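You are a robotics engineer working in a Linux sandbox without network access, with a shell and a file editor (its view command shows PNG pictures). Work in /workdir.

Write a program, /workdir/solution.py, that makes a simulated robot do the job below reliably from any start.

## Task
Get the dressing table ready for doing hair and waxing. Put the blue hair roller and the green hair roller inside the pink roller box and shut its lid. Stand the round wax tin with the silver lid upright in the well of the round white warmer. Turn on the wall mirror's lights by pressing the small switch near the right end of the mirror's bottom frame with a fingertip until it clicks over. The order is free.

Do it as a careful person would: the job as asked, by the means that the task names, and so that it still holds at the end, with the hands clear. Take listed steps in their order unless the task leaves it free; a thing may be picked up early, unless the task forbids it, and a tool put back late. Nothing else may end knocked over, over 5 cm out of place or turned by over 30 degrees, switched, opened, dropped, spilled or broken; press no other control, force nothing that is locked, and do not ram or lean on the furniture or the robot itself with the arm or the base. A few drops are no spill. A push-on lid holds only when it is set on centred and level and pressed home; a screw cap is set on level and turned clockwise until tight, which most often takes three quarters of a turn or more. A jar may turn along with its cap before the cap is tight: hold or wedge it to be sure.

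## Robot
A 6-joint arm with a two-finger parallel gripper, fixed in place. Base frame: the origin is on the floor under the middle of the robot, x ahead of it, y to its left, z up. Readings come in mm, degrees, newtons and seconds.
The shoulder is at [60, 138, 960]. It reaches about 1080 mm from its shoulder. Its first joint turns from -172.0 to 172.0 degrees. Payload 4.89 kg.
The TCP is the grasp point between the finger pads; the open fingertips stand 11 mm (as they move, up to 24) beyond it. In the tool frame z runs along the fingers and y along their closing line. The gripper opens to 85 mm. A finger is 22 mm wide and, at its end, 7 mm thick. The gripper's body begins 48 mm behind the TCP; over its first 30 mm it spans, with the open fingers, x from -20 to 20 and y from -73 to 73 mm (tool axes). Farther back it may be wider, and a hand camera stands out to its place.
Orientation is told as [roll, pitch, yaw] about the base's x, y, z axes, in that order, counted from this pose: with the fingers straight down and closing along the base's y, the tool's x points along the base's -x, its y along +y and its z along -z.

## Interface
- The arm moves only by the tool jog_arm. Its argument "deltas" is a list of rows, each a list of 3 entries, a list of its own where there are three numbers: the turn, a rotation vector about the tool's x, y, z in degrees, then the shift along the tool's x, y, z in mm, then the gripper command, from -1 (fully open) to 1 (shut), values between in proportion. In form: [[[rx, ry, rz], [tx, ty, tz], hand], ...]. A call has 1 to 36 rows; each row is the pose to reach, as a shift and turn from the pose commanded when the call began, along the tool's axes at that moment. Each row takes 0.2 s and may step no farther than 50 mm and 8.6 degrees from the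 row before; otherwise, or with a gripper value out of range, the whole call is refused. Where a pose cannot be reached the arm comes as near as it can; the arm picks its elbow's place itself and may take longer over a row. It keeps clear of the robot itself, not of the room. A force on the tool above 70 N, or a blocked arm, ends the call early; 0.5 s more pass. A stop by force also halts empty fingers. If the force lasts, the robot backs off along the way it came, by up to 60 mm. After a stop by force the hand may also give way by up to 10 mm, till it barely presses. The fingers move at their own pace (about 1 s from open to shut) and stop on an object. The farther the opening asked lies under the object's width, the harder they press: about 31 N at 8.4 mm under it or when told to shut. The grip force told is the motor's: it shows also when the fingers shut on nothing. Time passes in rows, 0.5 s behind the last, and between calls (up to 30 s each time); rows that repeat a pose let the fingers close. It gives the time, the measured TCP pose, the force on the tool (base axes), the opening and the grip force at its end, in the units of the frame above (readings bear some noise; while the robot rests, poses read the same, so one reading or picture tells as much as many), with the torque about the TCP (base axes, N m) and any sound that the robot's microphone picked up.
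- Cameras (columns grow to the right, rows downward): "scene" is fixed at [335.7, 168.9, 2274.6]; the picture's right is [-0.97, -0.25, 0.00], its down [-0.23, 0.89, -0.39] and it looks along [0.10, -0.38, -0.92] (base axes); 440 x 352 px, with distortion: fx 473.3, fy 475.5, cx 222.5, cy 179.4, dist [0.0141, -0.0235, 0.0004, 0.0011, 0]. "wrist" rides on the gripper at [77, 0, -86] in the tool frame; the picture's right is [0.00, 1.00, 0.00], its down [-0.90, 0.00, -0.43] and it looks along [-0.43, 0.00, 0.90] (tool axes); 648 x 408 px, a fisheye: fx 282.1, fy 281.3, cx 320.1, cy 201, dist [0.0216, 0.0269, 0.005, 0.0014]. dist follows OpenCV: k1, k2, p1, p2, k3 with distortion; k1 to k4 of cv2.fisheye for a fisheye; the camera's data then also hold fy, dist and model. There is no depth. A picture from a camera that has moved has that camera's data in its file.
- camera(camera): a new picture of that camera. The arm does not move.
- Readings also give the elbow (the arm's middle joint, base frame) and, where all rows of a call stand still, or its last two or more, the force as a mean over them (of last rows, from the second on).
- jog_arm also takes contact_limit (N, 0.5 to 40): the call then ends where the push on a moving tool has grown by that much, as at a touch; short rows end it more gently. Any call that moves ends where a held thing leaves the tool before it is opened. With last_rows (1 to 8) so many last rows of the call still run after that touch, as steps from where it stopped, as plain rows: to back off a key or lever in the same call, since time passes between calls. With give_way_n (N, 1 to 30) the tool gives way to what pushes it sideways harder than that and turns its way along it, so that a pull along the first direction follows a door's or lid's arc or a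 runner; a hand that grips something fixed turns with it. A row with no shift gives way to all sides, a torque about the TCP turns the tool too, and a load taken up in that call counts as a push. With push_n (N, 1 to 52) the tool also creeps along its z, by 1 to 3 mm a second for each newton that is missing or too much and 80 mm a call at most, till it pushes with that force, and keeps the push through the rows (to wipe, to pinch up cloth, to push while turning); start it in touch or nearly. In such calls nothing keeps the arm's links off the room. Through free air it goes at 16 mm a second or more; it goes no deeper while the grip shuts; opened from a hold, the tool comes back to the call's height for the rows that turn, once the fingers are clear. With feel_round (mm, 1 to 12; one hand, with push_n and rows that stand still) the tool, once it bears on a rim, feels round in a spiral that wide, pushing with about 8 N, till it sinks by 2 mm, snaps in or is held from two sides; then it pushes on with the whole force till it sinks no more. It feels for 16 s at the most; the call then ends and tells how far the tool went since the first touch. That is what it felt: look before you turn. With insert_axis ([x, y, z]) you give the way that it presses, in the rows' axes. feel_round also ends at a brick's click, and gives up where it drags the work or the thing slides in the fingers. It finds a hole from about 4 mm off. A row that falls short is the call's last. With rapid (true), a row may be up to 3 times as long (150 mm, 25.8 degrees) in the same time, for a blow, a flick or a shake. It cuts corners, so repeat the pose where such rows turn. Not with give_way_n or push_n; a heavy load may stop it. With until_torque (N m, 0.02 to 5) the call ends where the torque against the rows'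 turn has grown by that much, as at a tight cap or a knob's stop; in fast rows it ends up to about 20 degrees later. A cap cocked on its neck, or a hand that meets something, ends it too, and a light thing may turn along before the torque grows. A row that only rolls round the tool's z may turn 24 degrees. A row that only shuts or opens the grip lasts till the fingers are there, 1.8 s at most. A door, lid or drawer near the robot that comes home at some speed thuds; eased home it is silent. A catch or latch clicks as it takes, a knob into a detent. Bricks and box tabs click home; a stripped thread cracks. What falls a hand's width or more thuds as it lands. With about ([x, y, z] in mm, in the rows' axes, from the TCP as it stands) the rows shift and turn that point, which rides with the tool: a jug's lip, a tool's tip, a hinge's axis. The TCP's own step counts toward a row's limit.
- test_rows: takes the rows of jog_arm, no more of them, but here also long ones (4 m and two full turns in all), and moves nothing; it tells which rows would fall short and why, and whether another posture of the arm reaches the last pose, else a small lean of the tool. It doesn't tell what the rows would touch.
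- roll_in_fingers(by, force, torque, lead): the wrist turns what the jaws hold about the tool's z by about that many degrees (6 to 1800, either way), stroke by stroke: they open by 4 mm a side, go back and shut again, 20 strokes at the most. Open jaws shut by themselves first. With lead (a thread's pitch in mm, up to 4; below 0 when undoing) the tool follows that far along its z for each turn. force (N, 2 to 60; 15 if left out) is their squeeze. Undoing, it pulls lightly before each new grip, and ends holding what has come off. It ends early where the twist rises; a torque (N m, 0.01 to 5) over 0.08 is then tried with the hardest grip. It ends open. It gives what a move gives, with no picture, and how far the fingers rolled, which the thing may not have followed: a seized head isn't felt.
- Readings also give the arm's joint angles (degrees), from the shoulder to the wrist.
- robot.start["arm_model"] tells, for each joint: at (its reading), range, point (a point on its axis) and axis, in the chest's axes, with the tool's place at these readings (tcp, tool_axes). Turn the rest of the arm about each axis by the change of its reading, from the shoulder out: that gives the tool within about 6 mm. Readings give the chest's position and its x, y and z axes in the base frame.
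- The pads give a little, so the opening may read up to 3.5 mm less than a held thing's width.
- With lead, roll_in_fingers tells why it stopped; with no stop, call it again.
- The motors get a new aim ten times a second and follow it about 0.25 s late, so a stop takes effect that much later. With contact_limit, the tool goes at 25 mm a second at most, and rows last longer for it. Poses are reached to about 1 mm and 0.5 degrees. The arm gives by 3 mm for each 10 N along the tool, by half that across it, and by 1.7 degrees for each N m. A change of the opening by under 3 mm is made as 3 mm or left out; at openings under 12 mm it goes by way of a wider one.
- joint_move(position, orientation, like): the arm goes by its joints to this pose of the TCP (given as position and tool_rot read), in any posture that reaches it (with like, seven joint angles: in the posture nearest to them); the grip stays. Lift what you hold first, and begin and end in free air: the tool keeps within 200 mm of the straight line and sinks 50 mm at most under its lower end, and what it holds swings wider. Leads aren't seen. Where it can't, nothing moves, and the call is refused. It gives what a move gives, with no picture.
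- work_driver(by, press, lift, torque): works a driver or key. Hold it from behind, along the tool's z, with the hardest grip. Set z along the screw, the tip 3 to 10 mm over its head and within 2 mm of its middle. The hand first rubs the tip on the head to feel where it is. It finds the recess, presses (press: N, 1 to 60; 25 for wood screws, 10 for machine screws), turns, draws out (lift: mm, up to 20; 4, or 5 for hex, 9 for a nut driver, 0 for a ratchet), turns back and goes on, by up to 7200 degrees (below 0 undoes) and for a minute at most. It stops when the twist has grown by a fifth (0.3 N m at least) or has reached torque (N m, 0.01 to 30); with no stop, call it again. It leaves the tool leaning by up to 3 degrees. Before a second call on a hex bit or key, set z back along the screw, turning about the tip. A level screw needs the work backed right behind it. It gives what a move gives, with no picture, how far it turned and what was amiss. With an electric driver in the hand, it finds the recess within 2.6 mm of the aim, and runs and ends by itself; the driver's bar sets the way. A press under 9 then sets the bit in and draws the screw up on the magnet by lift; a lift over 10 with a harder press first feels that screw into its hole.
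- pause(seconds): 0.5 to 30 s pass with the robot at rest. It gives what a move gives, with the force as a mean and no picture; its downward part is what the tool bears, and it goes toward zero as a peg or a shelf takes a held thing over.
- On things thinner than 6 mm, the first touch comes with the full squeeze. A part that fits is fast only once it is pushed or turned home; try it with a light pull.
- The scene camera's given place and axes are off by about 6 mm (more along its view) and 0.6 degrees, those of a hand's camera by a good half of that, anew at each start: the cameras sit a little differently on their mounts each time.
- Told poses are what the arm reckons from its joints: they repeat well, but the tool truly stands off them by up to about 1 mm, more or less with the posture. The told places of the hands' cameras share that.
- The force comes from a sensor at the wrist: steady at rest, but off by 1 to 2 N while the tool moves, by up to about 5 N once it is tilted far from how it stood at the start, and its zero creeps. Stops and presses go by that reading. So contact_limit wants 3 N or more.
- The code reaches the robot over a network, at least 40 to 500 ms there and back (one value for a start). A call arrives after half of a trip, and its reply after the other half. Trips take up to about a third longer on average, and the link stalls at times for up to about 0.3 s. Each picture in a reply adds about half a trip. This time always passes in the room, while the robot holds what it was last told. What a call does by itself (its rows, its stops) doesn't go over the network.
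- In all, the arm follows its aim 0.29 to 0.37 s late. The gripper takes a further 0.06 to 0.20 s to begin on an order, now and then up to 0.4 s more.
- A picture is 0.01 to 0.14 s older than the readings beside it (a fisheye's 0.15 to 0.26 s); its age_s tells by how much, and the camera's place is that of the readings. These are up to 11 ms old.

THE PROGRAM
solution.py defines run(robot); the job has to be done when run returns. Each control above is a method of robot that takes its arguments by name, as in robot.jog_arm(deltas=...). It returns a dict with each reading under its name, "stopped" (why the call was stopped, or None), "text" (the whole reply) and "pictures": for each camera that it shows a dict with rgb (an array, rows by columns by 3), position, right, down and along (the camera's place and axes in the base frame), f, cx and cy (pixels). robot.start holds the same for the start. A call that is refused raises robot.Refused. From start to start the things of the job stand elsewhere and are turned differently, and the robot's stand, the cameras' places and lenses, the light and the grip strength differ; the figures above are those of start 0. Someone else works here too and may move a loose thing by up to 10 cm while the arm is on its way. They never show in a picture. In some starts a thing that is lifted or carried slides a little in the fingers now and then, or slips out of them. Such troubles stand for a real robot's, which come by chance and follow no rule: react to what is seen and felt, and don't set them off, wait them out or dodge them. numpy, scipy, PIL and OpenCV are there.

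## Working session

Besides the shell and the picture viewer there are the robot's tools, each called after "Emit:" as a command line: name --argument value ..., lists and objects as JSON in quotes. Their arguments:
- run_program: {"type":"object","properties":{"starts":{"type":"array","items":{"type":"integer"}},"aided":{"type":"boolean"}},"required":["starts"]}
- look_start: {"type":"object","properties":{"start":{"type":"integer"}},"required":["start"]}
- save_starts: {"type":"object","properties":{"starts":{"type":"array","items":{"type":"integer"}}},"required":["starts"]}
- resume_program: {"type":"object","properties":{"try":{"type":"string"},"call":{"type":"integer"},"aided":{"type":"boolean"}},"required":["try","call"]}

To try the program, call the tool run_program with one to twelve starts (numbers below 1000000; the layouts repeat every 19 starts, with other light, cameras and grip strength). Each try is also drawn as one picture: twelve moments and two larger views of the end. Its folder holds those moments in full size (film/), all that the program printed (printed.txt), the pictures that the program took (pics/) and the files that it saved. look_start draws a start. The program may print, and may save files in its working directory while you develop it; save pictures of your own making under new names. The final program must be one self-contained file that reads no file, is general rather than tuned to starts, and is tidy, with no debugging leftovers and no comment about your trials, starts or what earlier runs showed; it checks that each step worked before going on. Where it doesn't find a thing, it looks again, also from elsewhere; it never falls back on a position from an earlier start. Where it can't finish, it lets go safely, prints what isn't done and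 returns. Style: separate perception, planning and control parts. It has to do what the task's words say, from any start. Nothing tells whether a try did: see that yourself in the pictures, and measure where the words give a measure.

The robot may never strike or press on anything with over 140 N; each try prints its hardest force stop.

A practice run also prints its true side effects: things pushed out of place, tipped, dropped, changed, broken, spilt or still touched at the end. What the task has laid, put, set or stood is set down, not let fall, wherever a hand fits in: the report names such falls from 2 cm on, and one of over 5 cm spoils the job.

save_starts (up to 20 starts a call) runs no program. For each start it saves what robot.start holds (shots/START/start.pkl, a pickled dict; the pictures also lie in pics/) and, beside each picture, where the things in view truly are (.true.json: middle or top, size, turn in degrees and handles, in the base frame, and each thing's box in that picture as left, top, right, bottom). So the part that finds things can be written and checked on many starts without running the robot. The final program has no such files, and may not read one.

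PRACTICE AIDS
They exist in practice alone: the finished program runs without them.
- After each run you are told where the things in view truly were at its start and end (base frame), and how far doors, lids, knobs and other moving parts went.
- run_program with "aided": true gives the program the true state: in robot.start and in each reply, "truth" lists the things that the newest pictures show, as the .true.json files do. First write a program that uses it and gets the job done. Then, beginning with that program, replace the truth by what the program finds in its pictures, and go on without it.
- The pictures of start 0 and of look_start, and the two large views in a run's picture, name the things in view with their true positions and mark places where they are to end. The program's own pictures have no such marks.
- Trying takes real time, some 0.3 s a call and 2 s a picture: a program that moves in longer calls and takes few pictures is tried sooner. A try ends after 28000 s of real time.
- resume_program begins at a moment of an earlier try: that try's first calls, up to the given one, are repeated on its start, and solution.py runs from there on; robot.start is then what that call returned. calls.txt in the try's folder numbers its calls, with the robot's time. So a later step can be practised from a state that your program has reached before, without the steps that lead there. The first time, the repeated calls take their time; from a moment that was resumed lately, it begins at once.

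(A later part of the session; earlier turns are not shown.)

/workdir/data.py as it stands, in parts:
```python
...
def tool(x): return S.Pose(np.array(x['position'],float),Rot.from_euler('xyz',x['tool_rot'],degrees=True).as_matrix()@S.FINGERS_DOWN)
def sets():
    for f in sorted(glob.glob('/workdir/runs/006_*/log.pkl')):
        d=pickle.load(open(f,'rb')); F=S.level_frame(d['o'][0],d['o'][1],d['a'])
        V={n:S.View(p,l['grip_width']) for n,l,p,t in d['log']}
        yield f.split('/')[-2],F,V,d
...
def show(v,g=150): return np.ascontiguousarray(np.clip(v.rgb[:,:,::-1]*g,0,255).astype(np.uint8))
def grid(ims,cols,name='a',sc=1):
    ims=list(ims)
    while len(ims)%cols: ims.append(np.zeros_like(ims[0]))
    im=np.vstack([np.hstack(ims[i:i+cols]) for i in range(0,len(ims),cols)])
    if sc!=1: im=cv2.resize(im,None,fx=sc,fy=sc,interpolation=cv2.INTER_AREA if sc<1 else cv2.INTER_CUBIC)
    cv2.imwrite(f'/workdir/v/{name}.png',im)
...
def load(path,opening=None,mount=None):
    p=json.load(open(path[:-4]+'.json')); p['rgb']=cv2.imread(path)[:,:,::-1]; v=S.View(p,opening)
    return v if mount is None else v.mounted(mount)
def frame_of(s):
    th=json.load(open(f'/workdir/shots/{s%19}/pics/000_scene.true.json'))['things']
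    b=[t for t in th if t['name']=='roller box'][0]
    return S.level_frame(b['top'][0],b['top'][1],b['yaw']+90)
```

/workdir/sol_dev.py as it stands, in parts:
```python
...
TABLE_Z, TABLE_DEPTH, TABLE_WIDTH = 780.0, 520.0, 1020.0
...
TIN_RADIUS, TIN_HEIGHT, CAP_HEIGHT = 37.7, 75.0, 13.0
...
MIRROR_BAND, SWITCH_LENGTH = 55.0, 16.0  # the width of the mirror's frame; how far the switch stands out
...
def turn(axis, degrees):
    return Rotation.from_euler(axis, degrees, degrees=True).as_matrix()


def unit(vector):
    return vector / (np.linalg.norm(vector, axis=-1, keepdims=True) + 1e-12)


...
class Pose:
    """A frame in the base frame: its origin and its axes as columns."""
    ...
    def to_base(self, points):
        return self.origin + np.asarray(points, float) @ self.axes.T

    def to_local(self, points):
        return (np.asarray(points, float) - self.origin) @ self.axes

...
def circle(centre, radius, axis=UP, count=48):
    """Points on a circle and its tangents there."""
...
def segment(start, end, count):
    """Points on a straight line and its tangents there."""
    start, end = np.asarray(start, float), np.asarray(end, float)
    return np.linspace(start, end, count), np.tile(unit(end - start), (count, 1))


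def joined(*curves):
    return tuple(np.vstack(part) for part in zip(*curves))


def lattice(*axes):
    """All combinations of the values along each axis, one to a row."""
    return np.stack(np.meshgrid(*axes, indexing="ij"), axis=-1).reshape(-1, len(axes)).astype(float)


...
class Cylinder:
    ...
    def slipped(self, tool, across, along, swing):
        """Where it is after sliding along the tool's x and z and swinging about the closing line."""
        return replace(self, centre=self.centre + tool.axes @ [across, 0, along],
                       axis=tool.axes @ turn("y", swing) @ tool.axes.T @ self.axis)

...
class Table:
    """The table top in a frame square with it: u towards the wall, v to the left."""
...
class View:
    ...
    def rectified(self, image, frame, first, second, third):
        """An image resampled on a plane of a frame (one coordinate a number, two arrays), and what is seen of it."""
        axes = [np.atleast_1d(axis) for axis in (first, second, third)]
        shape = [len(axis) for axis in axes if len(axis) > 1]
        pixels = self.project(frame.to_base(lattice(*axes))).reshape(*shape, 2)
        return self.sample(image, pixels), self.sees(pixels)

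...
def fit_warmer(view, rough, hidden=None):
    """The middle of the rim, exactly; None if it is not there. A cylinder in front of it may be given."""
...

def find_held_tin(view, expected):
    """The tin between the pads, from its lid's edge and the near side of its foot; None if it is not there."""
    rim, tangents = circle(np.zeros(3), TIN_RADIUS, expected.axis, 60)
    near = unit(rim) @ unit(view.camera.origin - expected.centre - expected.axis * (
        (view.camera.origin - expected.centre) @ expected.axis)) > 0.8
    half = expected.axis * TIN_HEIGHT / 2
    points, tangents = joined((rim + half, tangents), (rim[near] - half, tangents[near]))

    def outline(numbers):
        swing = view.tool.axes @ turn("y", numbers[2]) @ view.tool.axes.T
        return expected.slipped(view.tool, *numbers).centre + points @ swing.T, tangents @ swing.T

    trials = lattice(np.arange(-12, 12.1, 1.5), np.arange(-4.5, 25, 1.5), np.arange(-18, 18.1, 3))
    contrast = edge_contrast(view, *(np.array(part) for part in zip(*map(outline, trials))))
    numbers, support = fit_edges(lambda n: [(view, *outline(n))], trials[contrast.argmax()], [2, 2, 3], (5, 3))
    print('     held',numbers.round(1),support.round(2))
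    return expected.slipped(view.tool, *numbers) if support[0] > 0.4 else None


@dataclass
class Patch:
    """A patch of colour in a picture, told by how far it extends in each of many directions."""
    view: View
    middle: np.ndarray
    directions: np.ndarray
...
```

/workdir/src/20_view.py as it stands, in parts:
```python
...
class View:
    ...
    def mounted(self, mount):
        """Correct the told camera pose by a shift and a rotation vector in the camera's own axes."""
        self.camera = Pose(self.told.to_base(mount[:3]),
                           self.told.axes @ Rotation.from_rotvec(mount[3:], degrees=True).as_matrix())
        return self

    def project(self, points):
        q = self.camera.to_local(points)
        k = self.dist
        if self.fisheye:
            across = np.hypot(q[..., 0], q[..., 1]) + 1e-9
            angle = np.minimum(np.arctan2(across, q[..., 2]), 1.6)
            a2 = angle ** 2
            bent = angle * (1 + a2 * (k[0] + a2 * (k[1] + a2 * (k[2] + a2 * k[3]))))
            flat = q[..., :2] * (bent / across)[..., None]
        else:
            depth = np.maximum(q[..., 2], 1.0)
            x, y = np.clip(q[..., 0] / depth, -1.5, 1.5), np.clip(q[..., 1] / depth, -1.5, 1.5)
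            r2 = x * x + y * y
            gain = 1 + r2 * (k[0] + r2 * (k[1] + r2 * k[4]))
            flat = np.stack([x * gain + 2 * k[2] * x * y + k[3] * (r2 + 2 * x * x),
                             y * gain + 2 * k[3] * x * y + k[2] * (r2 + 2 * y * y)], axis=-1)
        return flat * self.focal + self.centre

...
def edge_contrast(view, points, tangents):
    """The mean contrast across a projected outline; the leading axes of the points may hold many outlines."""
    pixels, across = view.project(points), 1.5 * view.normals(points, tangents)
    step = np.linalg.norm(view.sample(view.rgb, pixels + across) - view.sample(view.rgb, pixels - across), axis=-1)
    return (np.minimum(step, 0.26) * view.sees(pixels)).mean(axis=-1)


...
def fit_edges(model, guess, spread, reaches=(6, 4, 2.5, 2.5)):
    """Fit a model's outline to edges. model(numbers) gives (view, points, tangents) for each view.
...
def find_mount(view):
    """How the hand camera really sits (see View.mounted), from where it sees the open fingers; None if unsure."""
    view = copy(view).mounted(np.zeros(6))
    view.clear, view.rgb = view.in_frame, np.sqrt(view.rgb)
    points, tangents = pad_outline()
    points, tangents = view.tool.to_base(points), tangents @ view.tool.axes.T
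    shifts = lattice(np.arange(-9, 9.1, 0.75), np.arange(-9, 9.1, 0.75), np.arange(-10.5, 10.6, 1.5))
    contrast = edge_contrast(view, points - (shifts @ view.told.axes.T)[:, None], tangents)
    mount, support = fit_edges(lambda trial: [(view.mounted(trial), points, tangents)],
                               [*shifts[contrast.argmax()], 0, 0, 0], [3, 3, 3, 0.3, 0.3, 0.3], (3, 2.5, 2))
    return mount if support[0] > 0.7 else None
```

View /workdir/v/a.png

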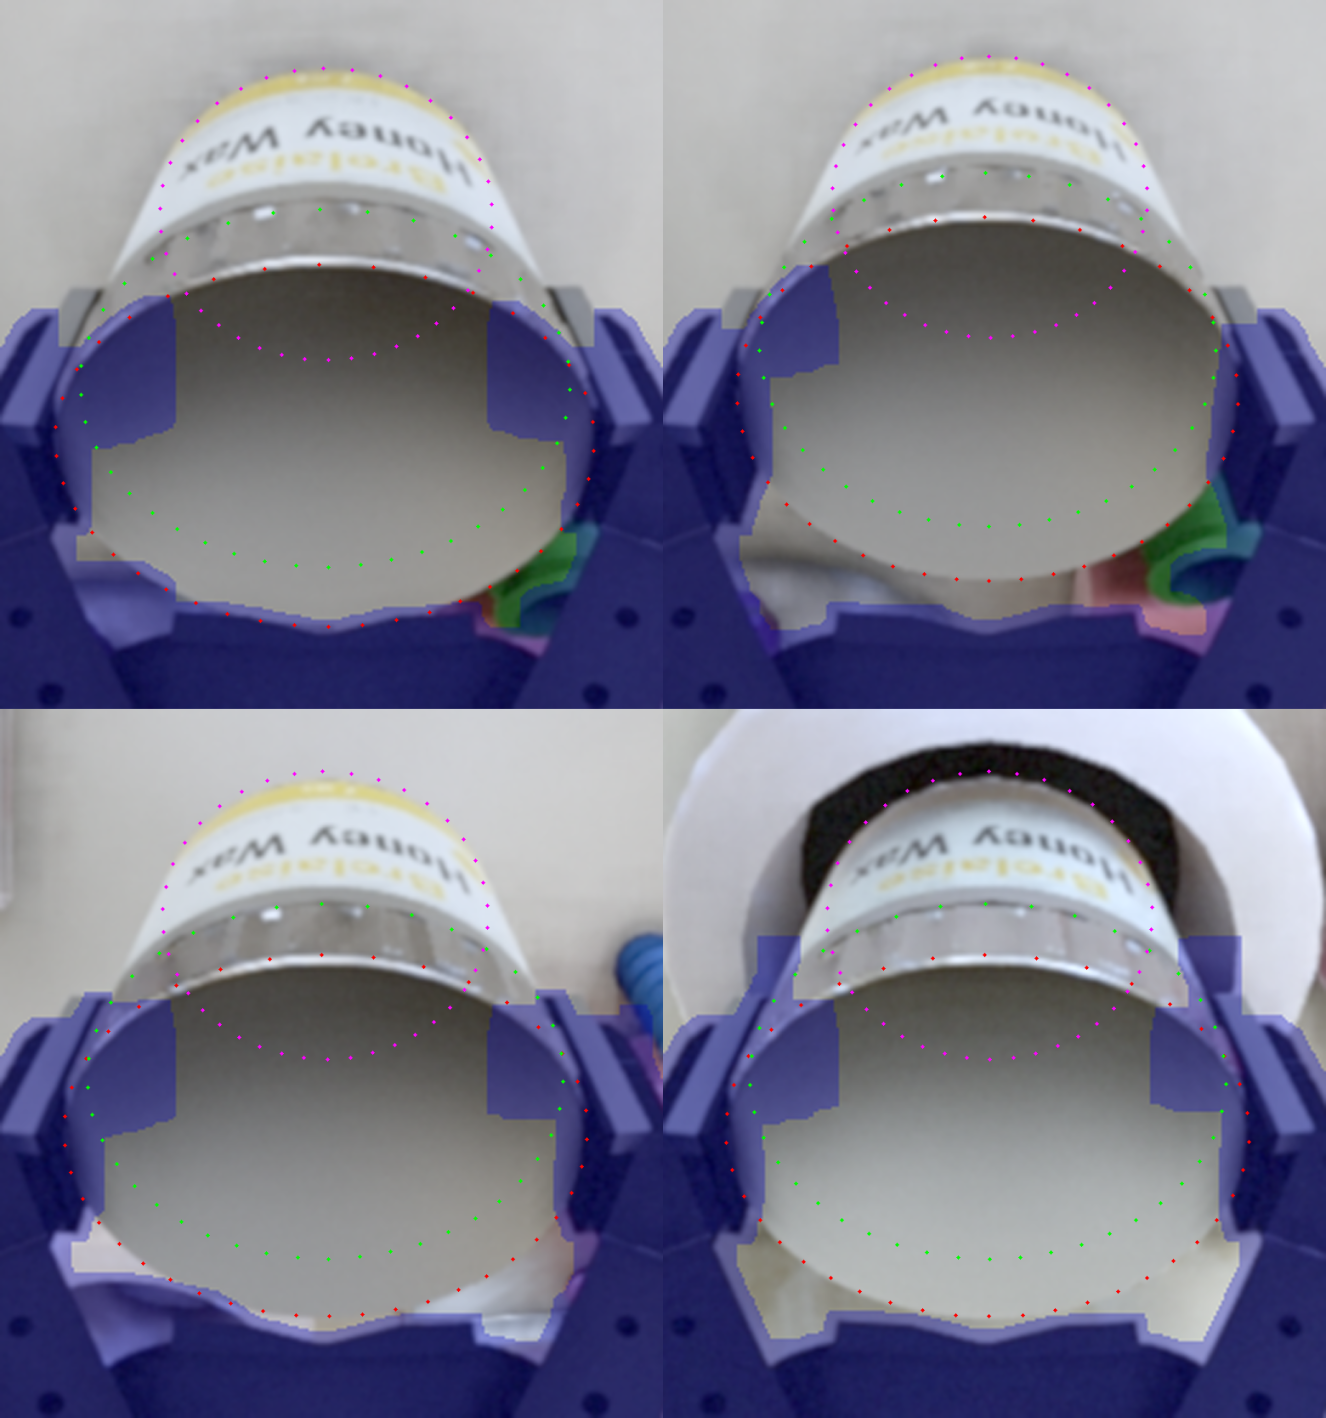

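```bash
cd /workdir && python - <<'E'
s=open('/workdir/src/30_find.py').read()
a=s.index("def find_held_tin")
s=s[:a]+'''def find_held_tin(view, expected):
    """The tin between the pads, from its lid, its flanks and the near side of its foot; None if it is not there."""
    view = view.with_hand()
    eye = view.camera.origin - expected.centre
    eye -= expected.axis * (eye @ expected.axis)
    rim, tangents = circle(np.zeros(3), TIN_RADIUS, expected.axis, 60)
    facing, half = unit(rim) @ unit(eye), expected.top - expected.centre
    flanks = rim[np.argsort(np.abs(facing - TIN_RADIUS / np.linalg.norm(eye)))[:2]]
    points, tangents = joined((0.98 * rim + half, tangents), (rim[facing > 0.7] - half, tangents[facing > 0.7]),
                              *[segment(flank - 0.9 * half, flank, 6) for flank in flanks])

    def outline(numbers):
        swing = view.tool.axes @ turn("y", numbers[2]) @ view.tool.axes.T
        return expected.slipped(view.tool, *numbers).centre + points @ swing.T, tangents @ swing.T

    trials = lattice(np.arange(-12, 12.1, 1.0), np.arange(-4, 24, 1.0), np.arange(-16, 16.1, 2))
    contrast = edge_contrast(view, *(np.array(part) for part in zip(*map(outline, trials))))
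    contrast *= 1 - 0.008 * np.linalg.norm(trials, axis=1)
    numbers, support = fit_edges(lambda n: [(view, *outline(n))], trials[contrast.argmax()], [1, 1, 1.5], (3, 2))
    print('     held',trials[contrast.argmax()],numbers.round(1),support.round(2))
    return expected.slipped(view.tool, *numbers) if support[0] > 0.4 else None


'''
open('/workdir/src/30_find.py','w').write(s)
s=open('/workdir/src/20_view.py').read()
s=s.replace('''    def project(self, points):''','''    def with_hand(self):
        """The same view with nothing masked and the dark tones spread out, to look at the hand itself."""
        view = copy(self)
        view.clear, view.rgb = self.in_frame, np.sqrt(self.rgb)
        return view

    def project(self, points):''')
s=s.replace('''    view = copy(view).mounted(np.zeros(6))
    view.clear, view.rgb = view.in_frame, np.sqrt(view.rgb)
''','''    view = view.with_hand().mounted(np.zeros(6))
''')
open('/workdir/src/20_view.py','w').write(s)
E
cat src/*.py > sol_dev.py
cat > t8.py <<'E'
from data import *
import time
np.set_printoptions(precision=2,suppress=True,linewidth=170)
F=frame_of(1); P='runs/008_start1/pics/%03d_wrist.png'
m=S.find_mount(load(P%0,85))
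for i in (14,23,32,40,49,60,63,65,68):
    v=load(P%i,76,m); e=S.Cylinder(v.tool.to_base([0,0,19]),S.UP,37.7,75); t=time.time(); h=S.find_held_tin(v,e)
    if i>=63: w=S.fit_warmer(v,F.to_base([16,-214,865]),h); print(i,F.to_local(v.tool.origin),None if w is None else F.to_local(w),time.time()-t)
E
python t8.py
```

```text
     held [ 1. -4.  0.] [ 1.7 -5.2  0.3] [0.77]
     held [1. 2. 0.] [ 0.2  1.9 -0.7] [0.75]
     held [1. 5. 0.] [ 0.3  5.3 -0.5] [0.79]
     held [-1.  9. -2.] [-1.   9.2 -1.8] [0.84]
     held [-1. 12.  0.] [-1.6 12.2 -1. ] [0.82]
     held [ 0. -1.  0.] [-0.2 -0.7 -0.1] [0.68]
     held [ 0. -1.  0.] [-0.7 -0.7 -0.6] [0.8]
63 [  13.52 -210.32  939.81] [  12.58 -211.49  865.  ] 1.1168627738952637
     held [ 0. -1.  0.] [-0.5 -0.6 -0.4] [0.79]
65 [  13.25 -211.72  895.33] [  12.37 -211.51  865.  ] 1.2584807872772217
     held [-1.  0.  0.] [-0.2 -0.8 -0.2] [0.7]
68 [  12.62 -210.82  873.61] [  12.67 -210.81  865.  ] 1.1888232231140137
```

```bash
cd /workdir && python - <<'E'
s=open('/workdir/src/30_find.py').read()
s='\n'.join(l for l in s.split('\n') if 'print(' not in l)
a=s.index("    trials = lattice(np.arange(-12, 12.1, 1.0)"); b=s.index("    numbers, support = fit_edges(lambda n: [(view, *outline(n))]")
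s=s[:a]+'''    slides, swings = lattice(np.arange(-12, 12.1, 1.5), [0], np.arange(-4, 24, 1.0)), np.arange(-16, 16.1, 2)
    contrast = np.concatenate([edge_contrast(view, swung + (slides @ view.tool.axes.T)[:, None], swung_tangents)
                               for swung, swung_tangents in (outline([0, 0, swing]) for swing in swings)])
    trials = np.vstack([np.c_[slides[:, ::2], np.full(len(slides), swing)] for swing in swings])
    contrast *= 1 - 0.008 * np.linalg.norm(trials, axis=1)
'''+s[b:]
open('/workdir/src/30_find.py','w').write(s)
E
cat > src/34_mirror.py <<'E'
def find_mirror(views, table):
    """The mirror's frame, at the lower right corner of its face, from two views at different heights.

    Its bottom edge shows as a thin shadow under a plain, pale band. None if there is no such edge.
    """
    places = lattice(table.front + TABLE_DEPTH + np.arange(-150, 100, 2.0), TABLE_Z + np.arange(120, 650, 1.0))
    slopes, merits = np.arange(-1.5, 1.0, 0.002), []
    for view in views:
        u, v, z = table.frame.to_local(view.camera.origin)
        image, seen = view.rectified(view.grey, table.frame, u + 400, v + np.arange(-200, 201, 8.0), z + 400 * slopes)
        profile = np.ma.median(np.ma.array(image, mask=~seen), axis=0).filled(0.0)
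        wall, shadow, *band = (np.interp((places[:, 1] + rise - z) / (places[:, 0] - u), slopes, profile)
                               for rise in (-25, -2.5, 3.5, 12, 21, 30, 39, 48))
        merits.append((np.minimum(band[0] - shadow, 2 * (wall - shadow)) - 2 * np.std(band, axis=0)) / (band[0] + 0.3))
    best = (np.min(merits, axis=0) + np.mean(merits, axis=0)).argmax()
    if np.min(merits, axis=0)[best] < 0.04:
        return None
    middle = table.frame.to_local(views[0].camera.origin)[1]

    def placed(numbers):
        return Pose(table.frame.to_base([numbers[0], middle, numbers[1]]), table.frame.axes @ turn("z", numbers[2]))

    def model(numbers):
        edge = segment(*placed(numbers).to_base([[0, -250, 0], [0, 250, 0]]), 60)
        return [(view, *edge) for view in views]

    mirror = placed(fit_edges(model, [*places[best], 0.0], [5, 5, 1], (3, 2))[0])
    v = np.arange(0, -800, -2.0)
    image, seen = views[0].rectified(views[0].grey, mirror, 0, v, np.array([-2.5, 3.5]))
    step = ndimage.median_filter((image[:, 1] - image[:, 0]) / (image.sum(axis=1) + 0.1), 11)
    ended = np.flatnonzero((step < 0.4 * np.median(step[:60])) & seen.all(axis=1))
    print('   mirror',np.min(merits, axis=0)[best].round(2),places[best])
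    return Pose(mirror.to_base([0, v[ended[0]], 0]), mirror.axes) if len(ended) else None


def find_switch(view, mirror):
    """The switch's foot: the one dark spot on the bottom band near its right end; None if unseen."""
    v, z = np.arange(0, 300, 1.0), np.arange(4, MIRROR_BAND - 4, 1.0)
    image, seen = view.rectified(view.grey, mirror, -3, v, z)
    plain = np.ma.median(np.ma.array(image, mask=~seen), axis=0).filled(1.0)
    shade = np.where(seen, image / plain, 1.0).astype(np.float32)
    spot = cv2.GaussianBlur(np.abs(ndimage.median_filter(shade, (61, 1)) - shade), (0, 0), 3.0)
    spot[:MIRROR_BAND.__int__() // 2], spot[:, :8], spot[:, -8:] = 0, 0, 0
    i, j = np.unravel_index(spot.argmax(), spot.shape)
    labels = ndimage.label(spot > 0.5 * spot[i, j])[0]
    middle = ndimage.center_of_mass(spot, labels, labels[i, j])
    print('   switch',spot[i,j].round(3),spot[np.abs(v-v[i])>30].max().round(3))
    clear_cut = spot[i, j] > max(0.03, 1.8 * spot[np.abs(v - v[i]) > 30].max())
    return mirror.to_base([0, v[0] + middle[0], z[0] + middle[1]]) if clear_cut else None


def glare(view, mirror):
    """How bright the bulbs on the frame's right side are, relative to the frame's bottom band."""
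    image, seen = view.rectified(view.grey, mirror, -25, np.arange(0, MIRROR_BAND, 2.0), np.arange(MIRROR_BAND, 400, 2.0))
    band, band_seen = view.rectified(view.grey, mirror, 0, np.arange(30, 200, 4.0), np.arange(10, MIRROR_BAND - 10, 4.0))
    return np.percentile(image[seen], 95) / np.median(band[band_seen]) if seen.any() and band_seen.any() else 0.0


E
sed -i 's/MIRROR_BAND.__int__() \/\/ 2/25/' src/34_mirror.py
cat src/*.py > sol_dev.py
cat > t8.py <<'E'
from data import *
import time
np.set_printoptions(precision=1,suppress=True,linewidth=170)
MM=pickle.load(open('mounts.pkl','rb')); ims=[]
for n,F,V,d in sets():
    T=S.Table(F,-317,127); t=time.time()
    for v in V.values(): v.mounted(MM[n])
    M=S.Pose(F.to_base([183,-742,1085]),F.axes)
    for k in ('mirF','mirA','mirB'):
        s=S.find_switch(V[k],M); print(k,None if s is None else F.to_local(s),S.glare(V[k],M))
        im,_=V[k].rectified(show(V[k]),M,0,np.arange(200,-30,-.5),np.arange(150,-20,-.5)); ims.append(im.transpose(1,0,2).astype(np.uint8))
grid(ims,3)
E
python t8.py
```

```text
   switch 0.317 0.016
mirF [ 183.  -623.5 1107.9] 1.1719148
   switch 0.195 0.031
mirA [ 183.  -626.7 1108. ] 1.1913186
   switch 0.357 0.022
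mirB [ 183.  -628.6 1108.3] 1.2342485
   switch 0.351 0.016
mirF [ 183.  -623.3 1106.7] 1.1323869
   switch 0.203 0.049
mirA [ 183.  -626.1 1107. ] 1.2416874
   switch 0.368 0.028
mirB [ 183.  -627.4 1106.7] 1.1883756
   switch 0.347 0.021
mirF [ 183.  -623.5 1108. ] 1.1637223
   switch 0.172 0.025
mirA [ 183.  -627.9 1108. ] 1.1287746
   switch 0.375 0.03
mirB [ 183.  -629.  1108.7] 1.1976129
   switch 0.326 0.022
mirF [ 183.  -625.7 1108.2] 1.1246319
   switch 0.186 0.042
mirA [ 183.  -629.  1107.3] 1.0996579
   switch 0.367 0.031
mirB [ 183.  -630.1 1108. ] 1.2122387
```

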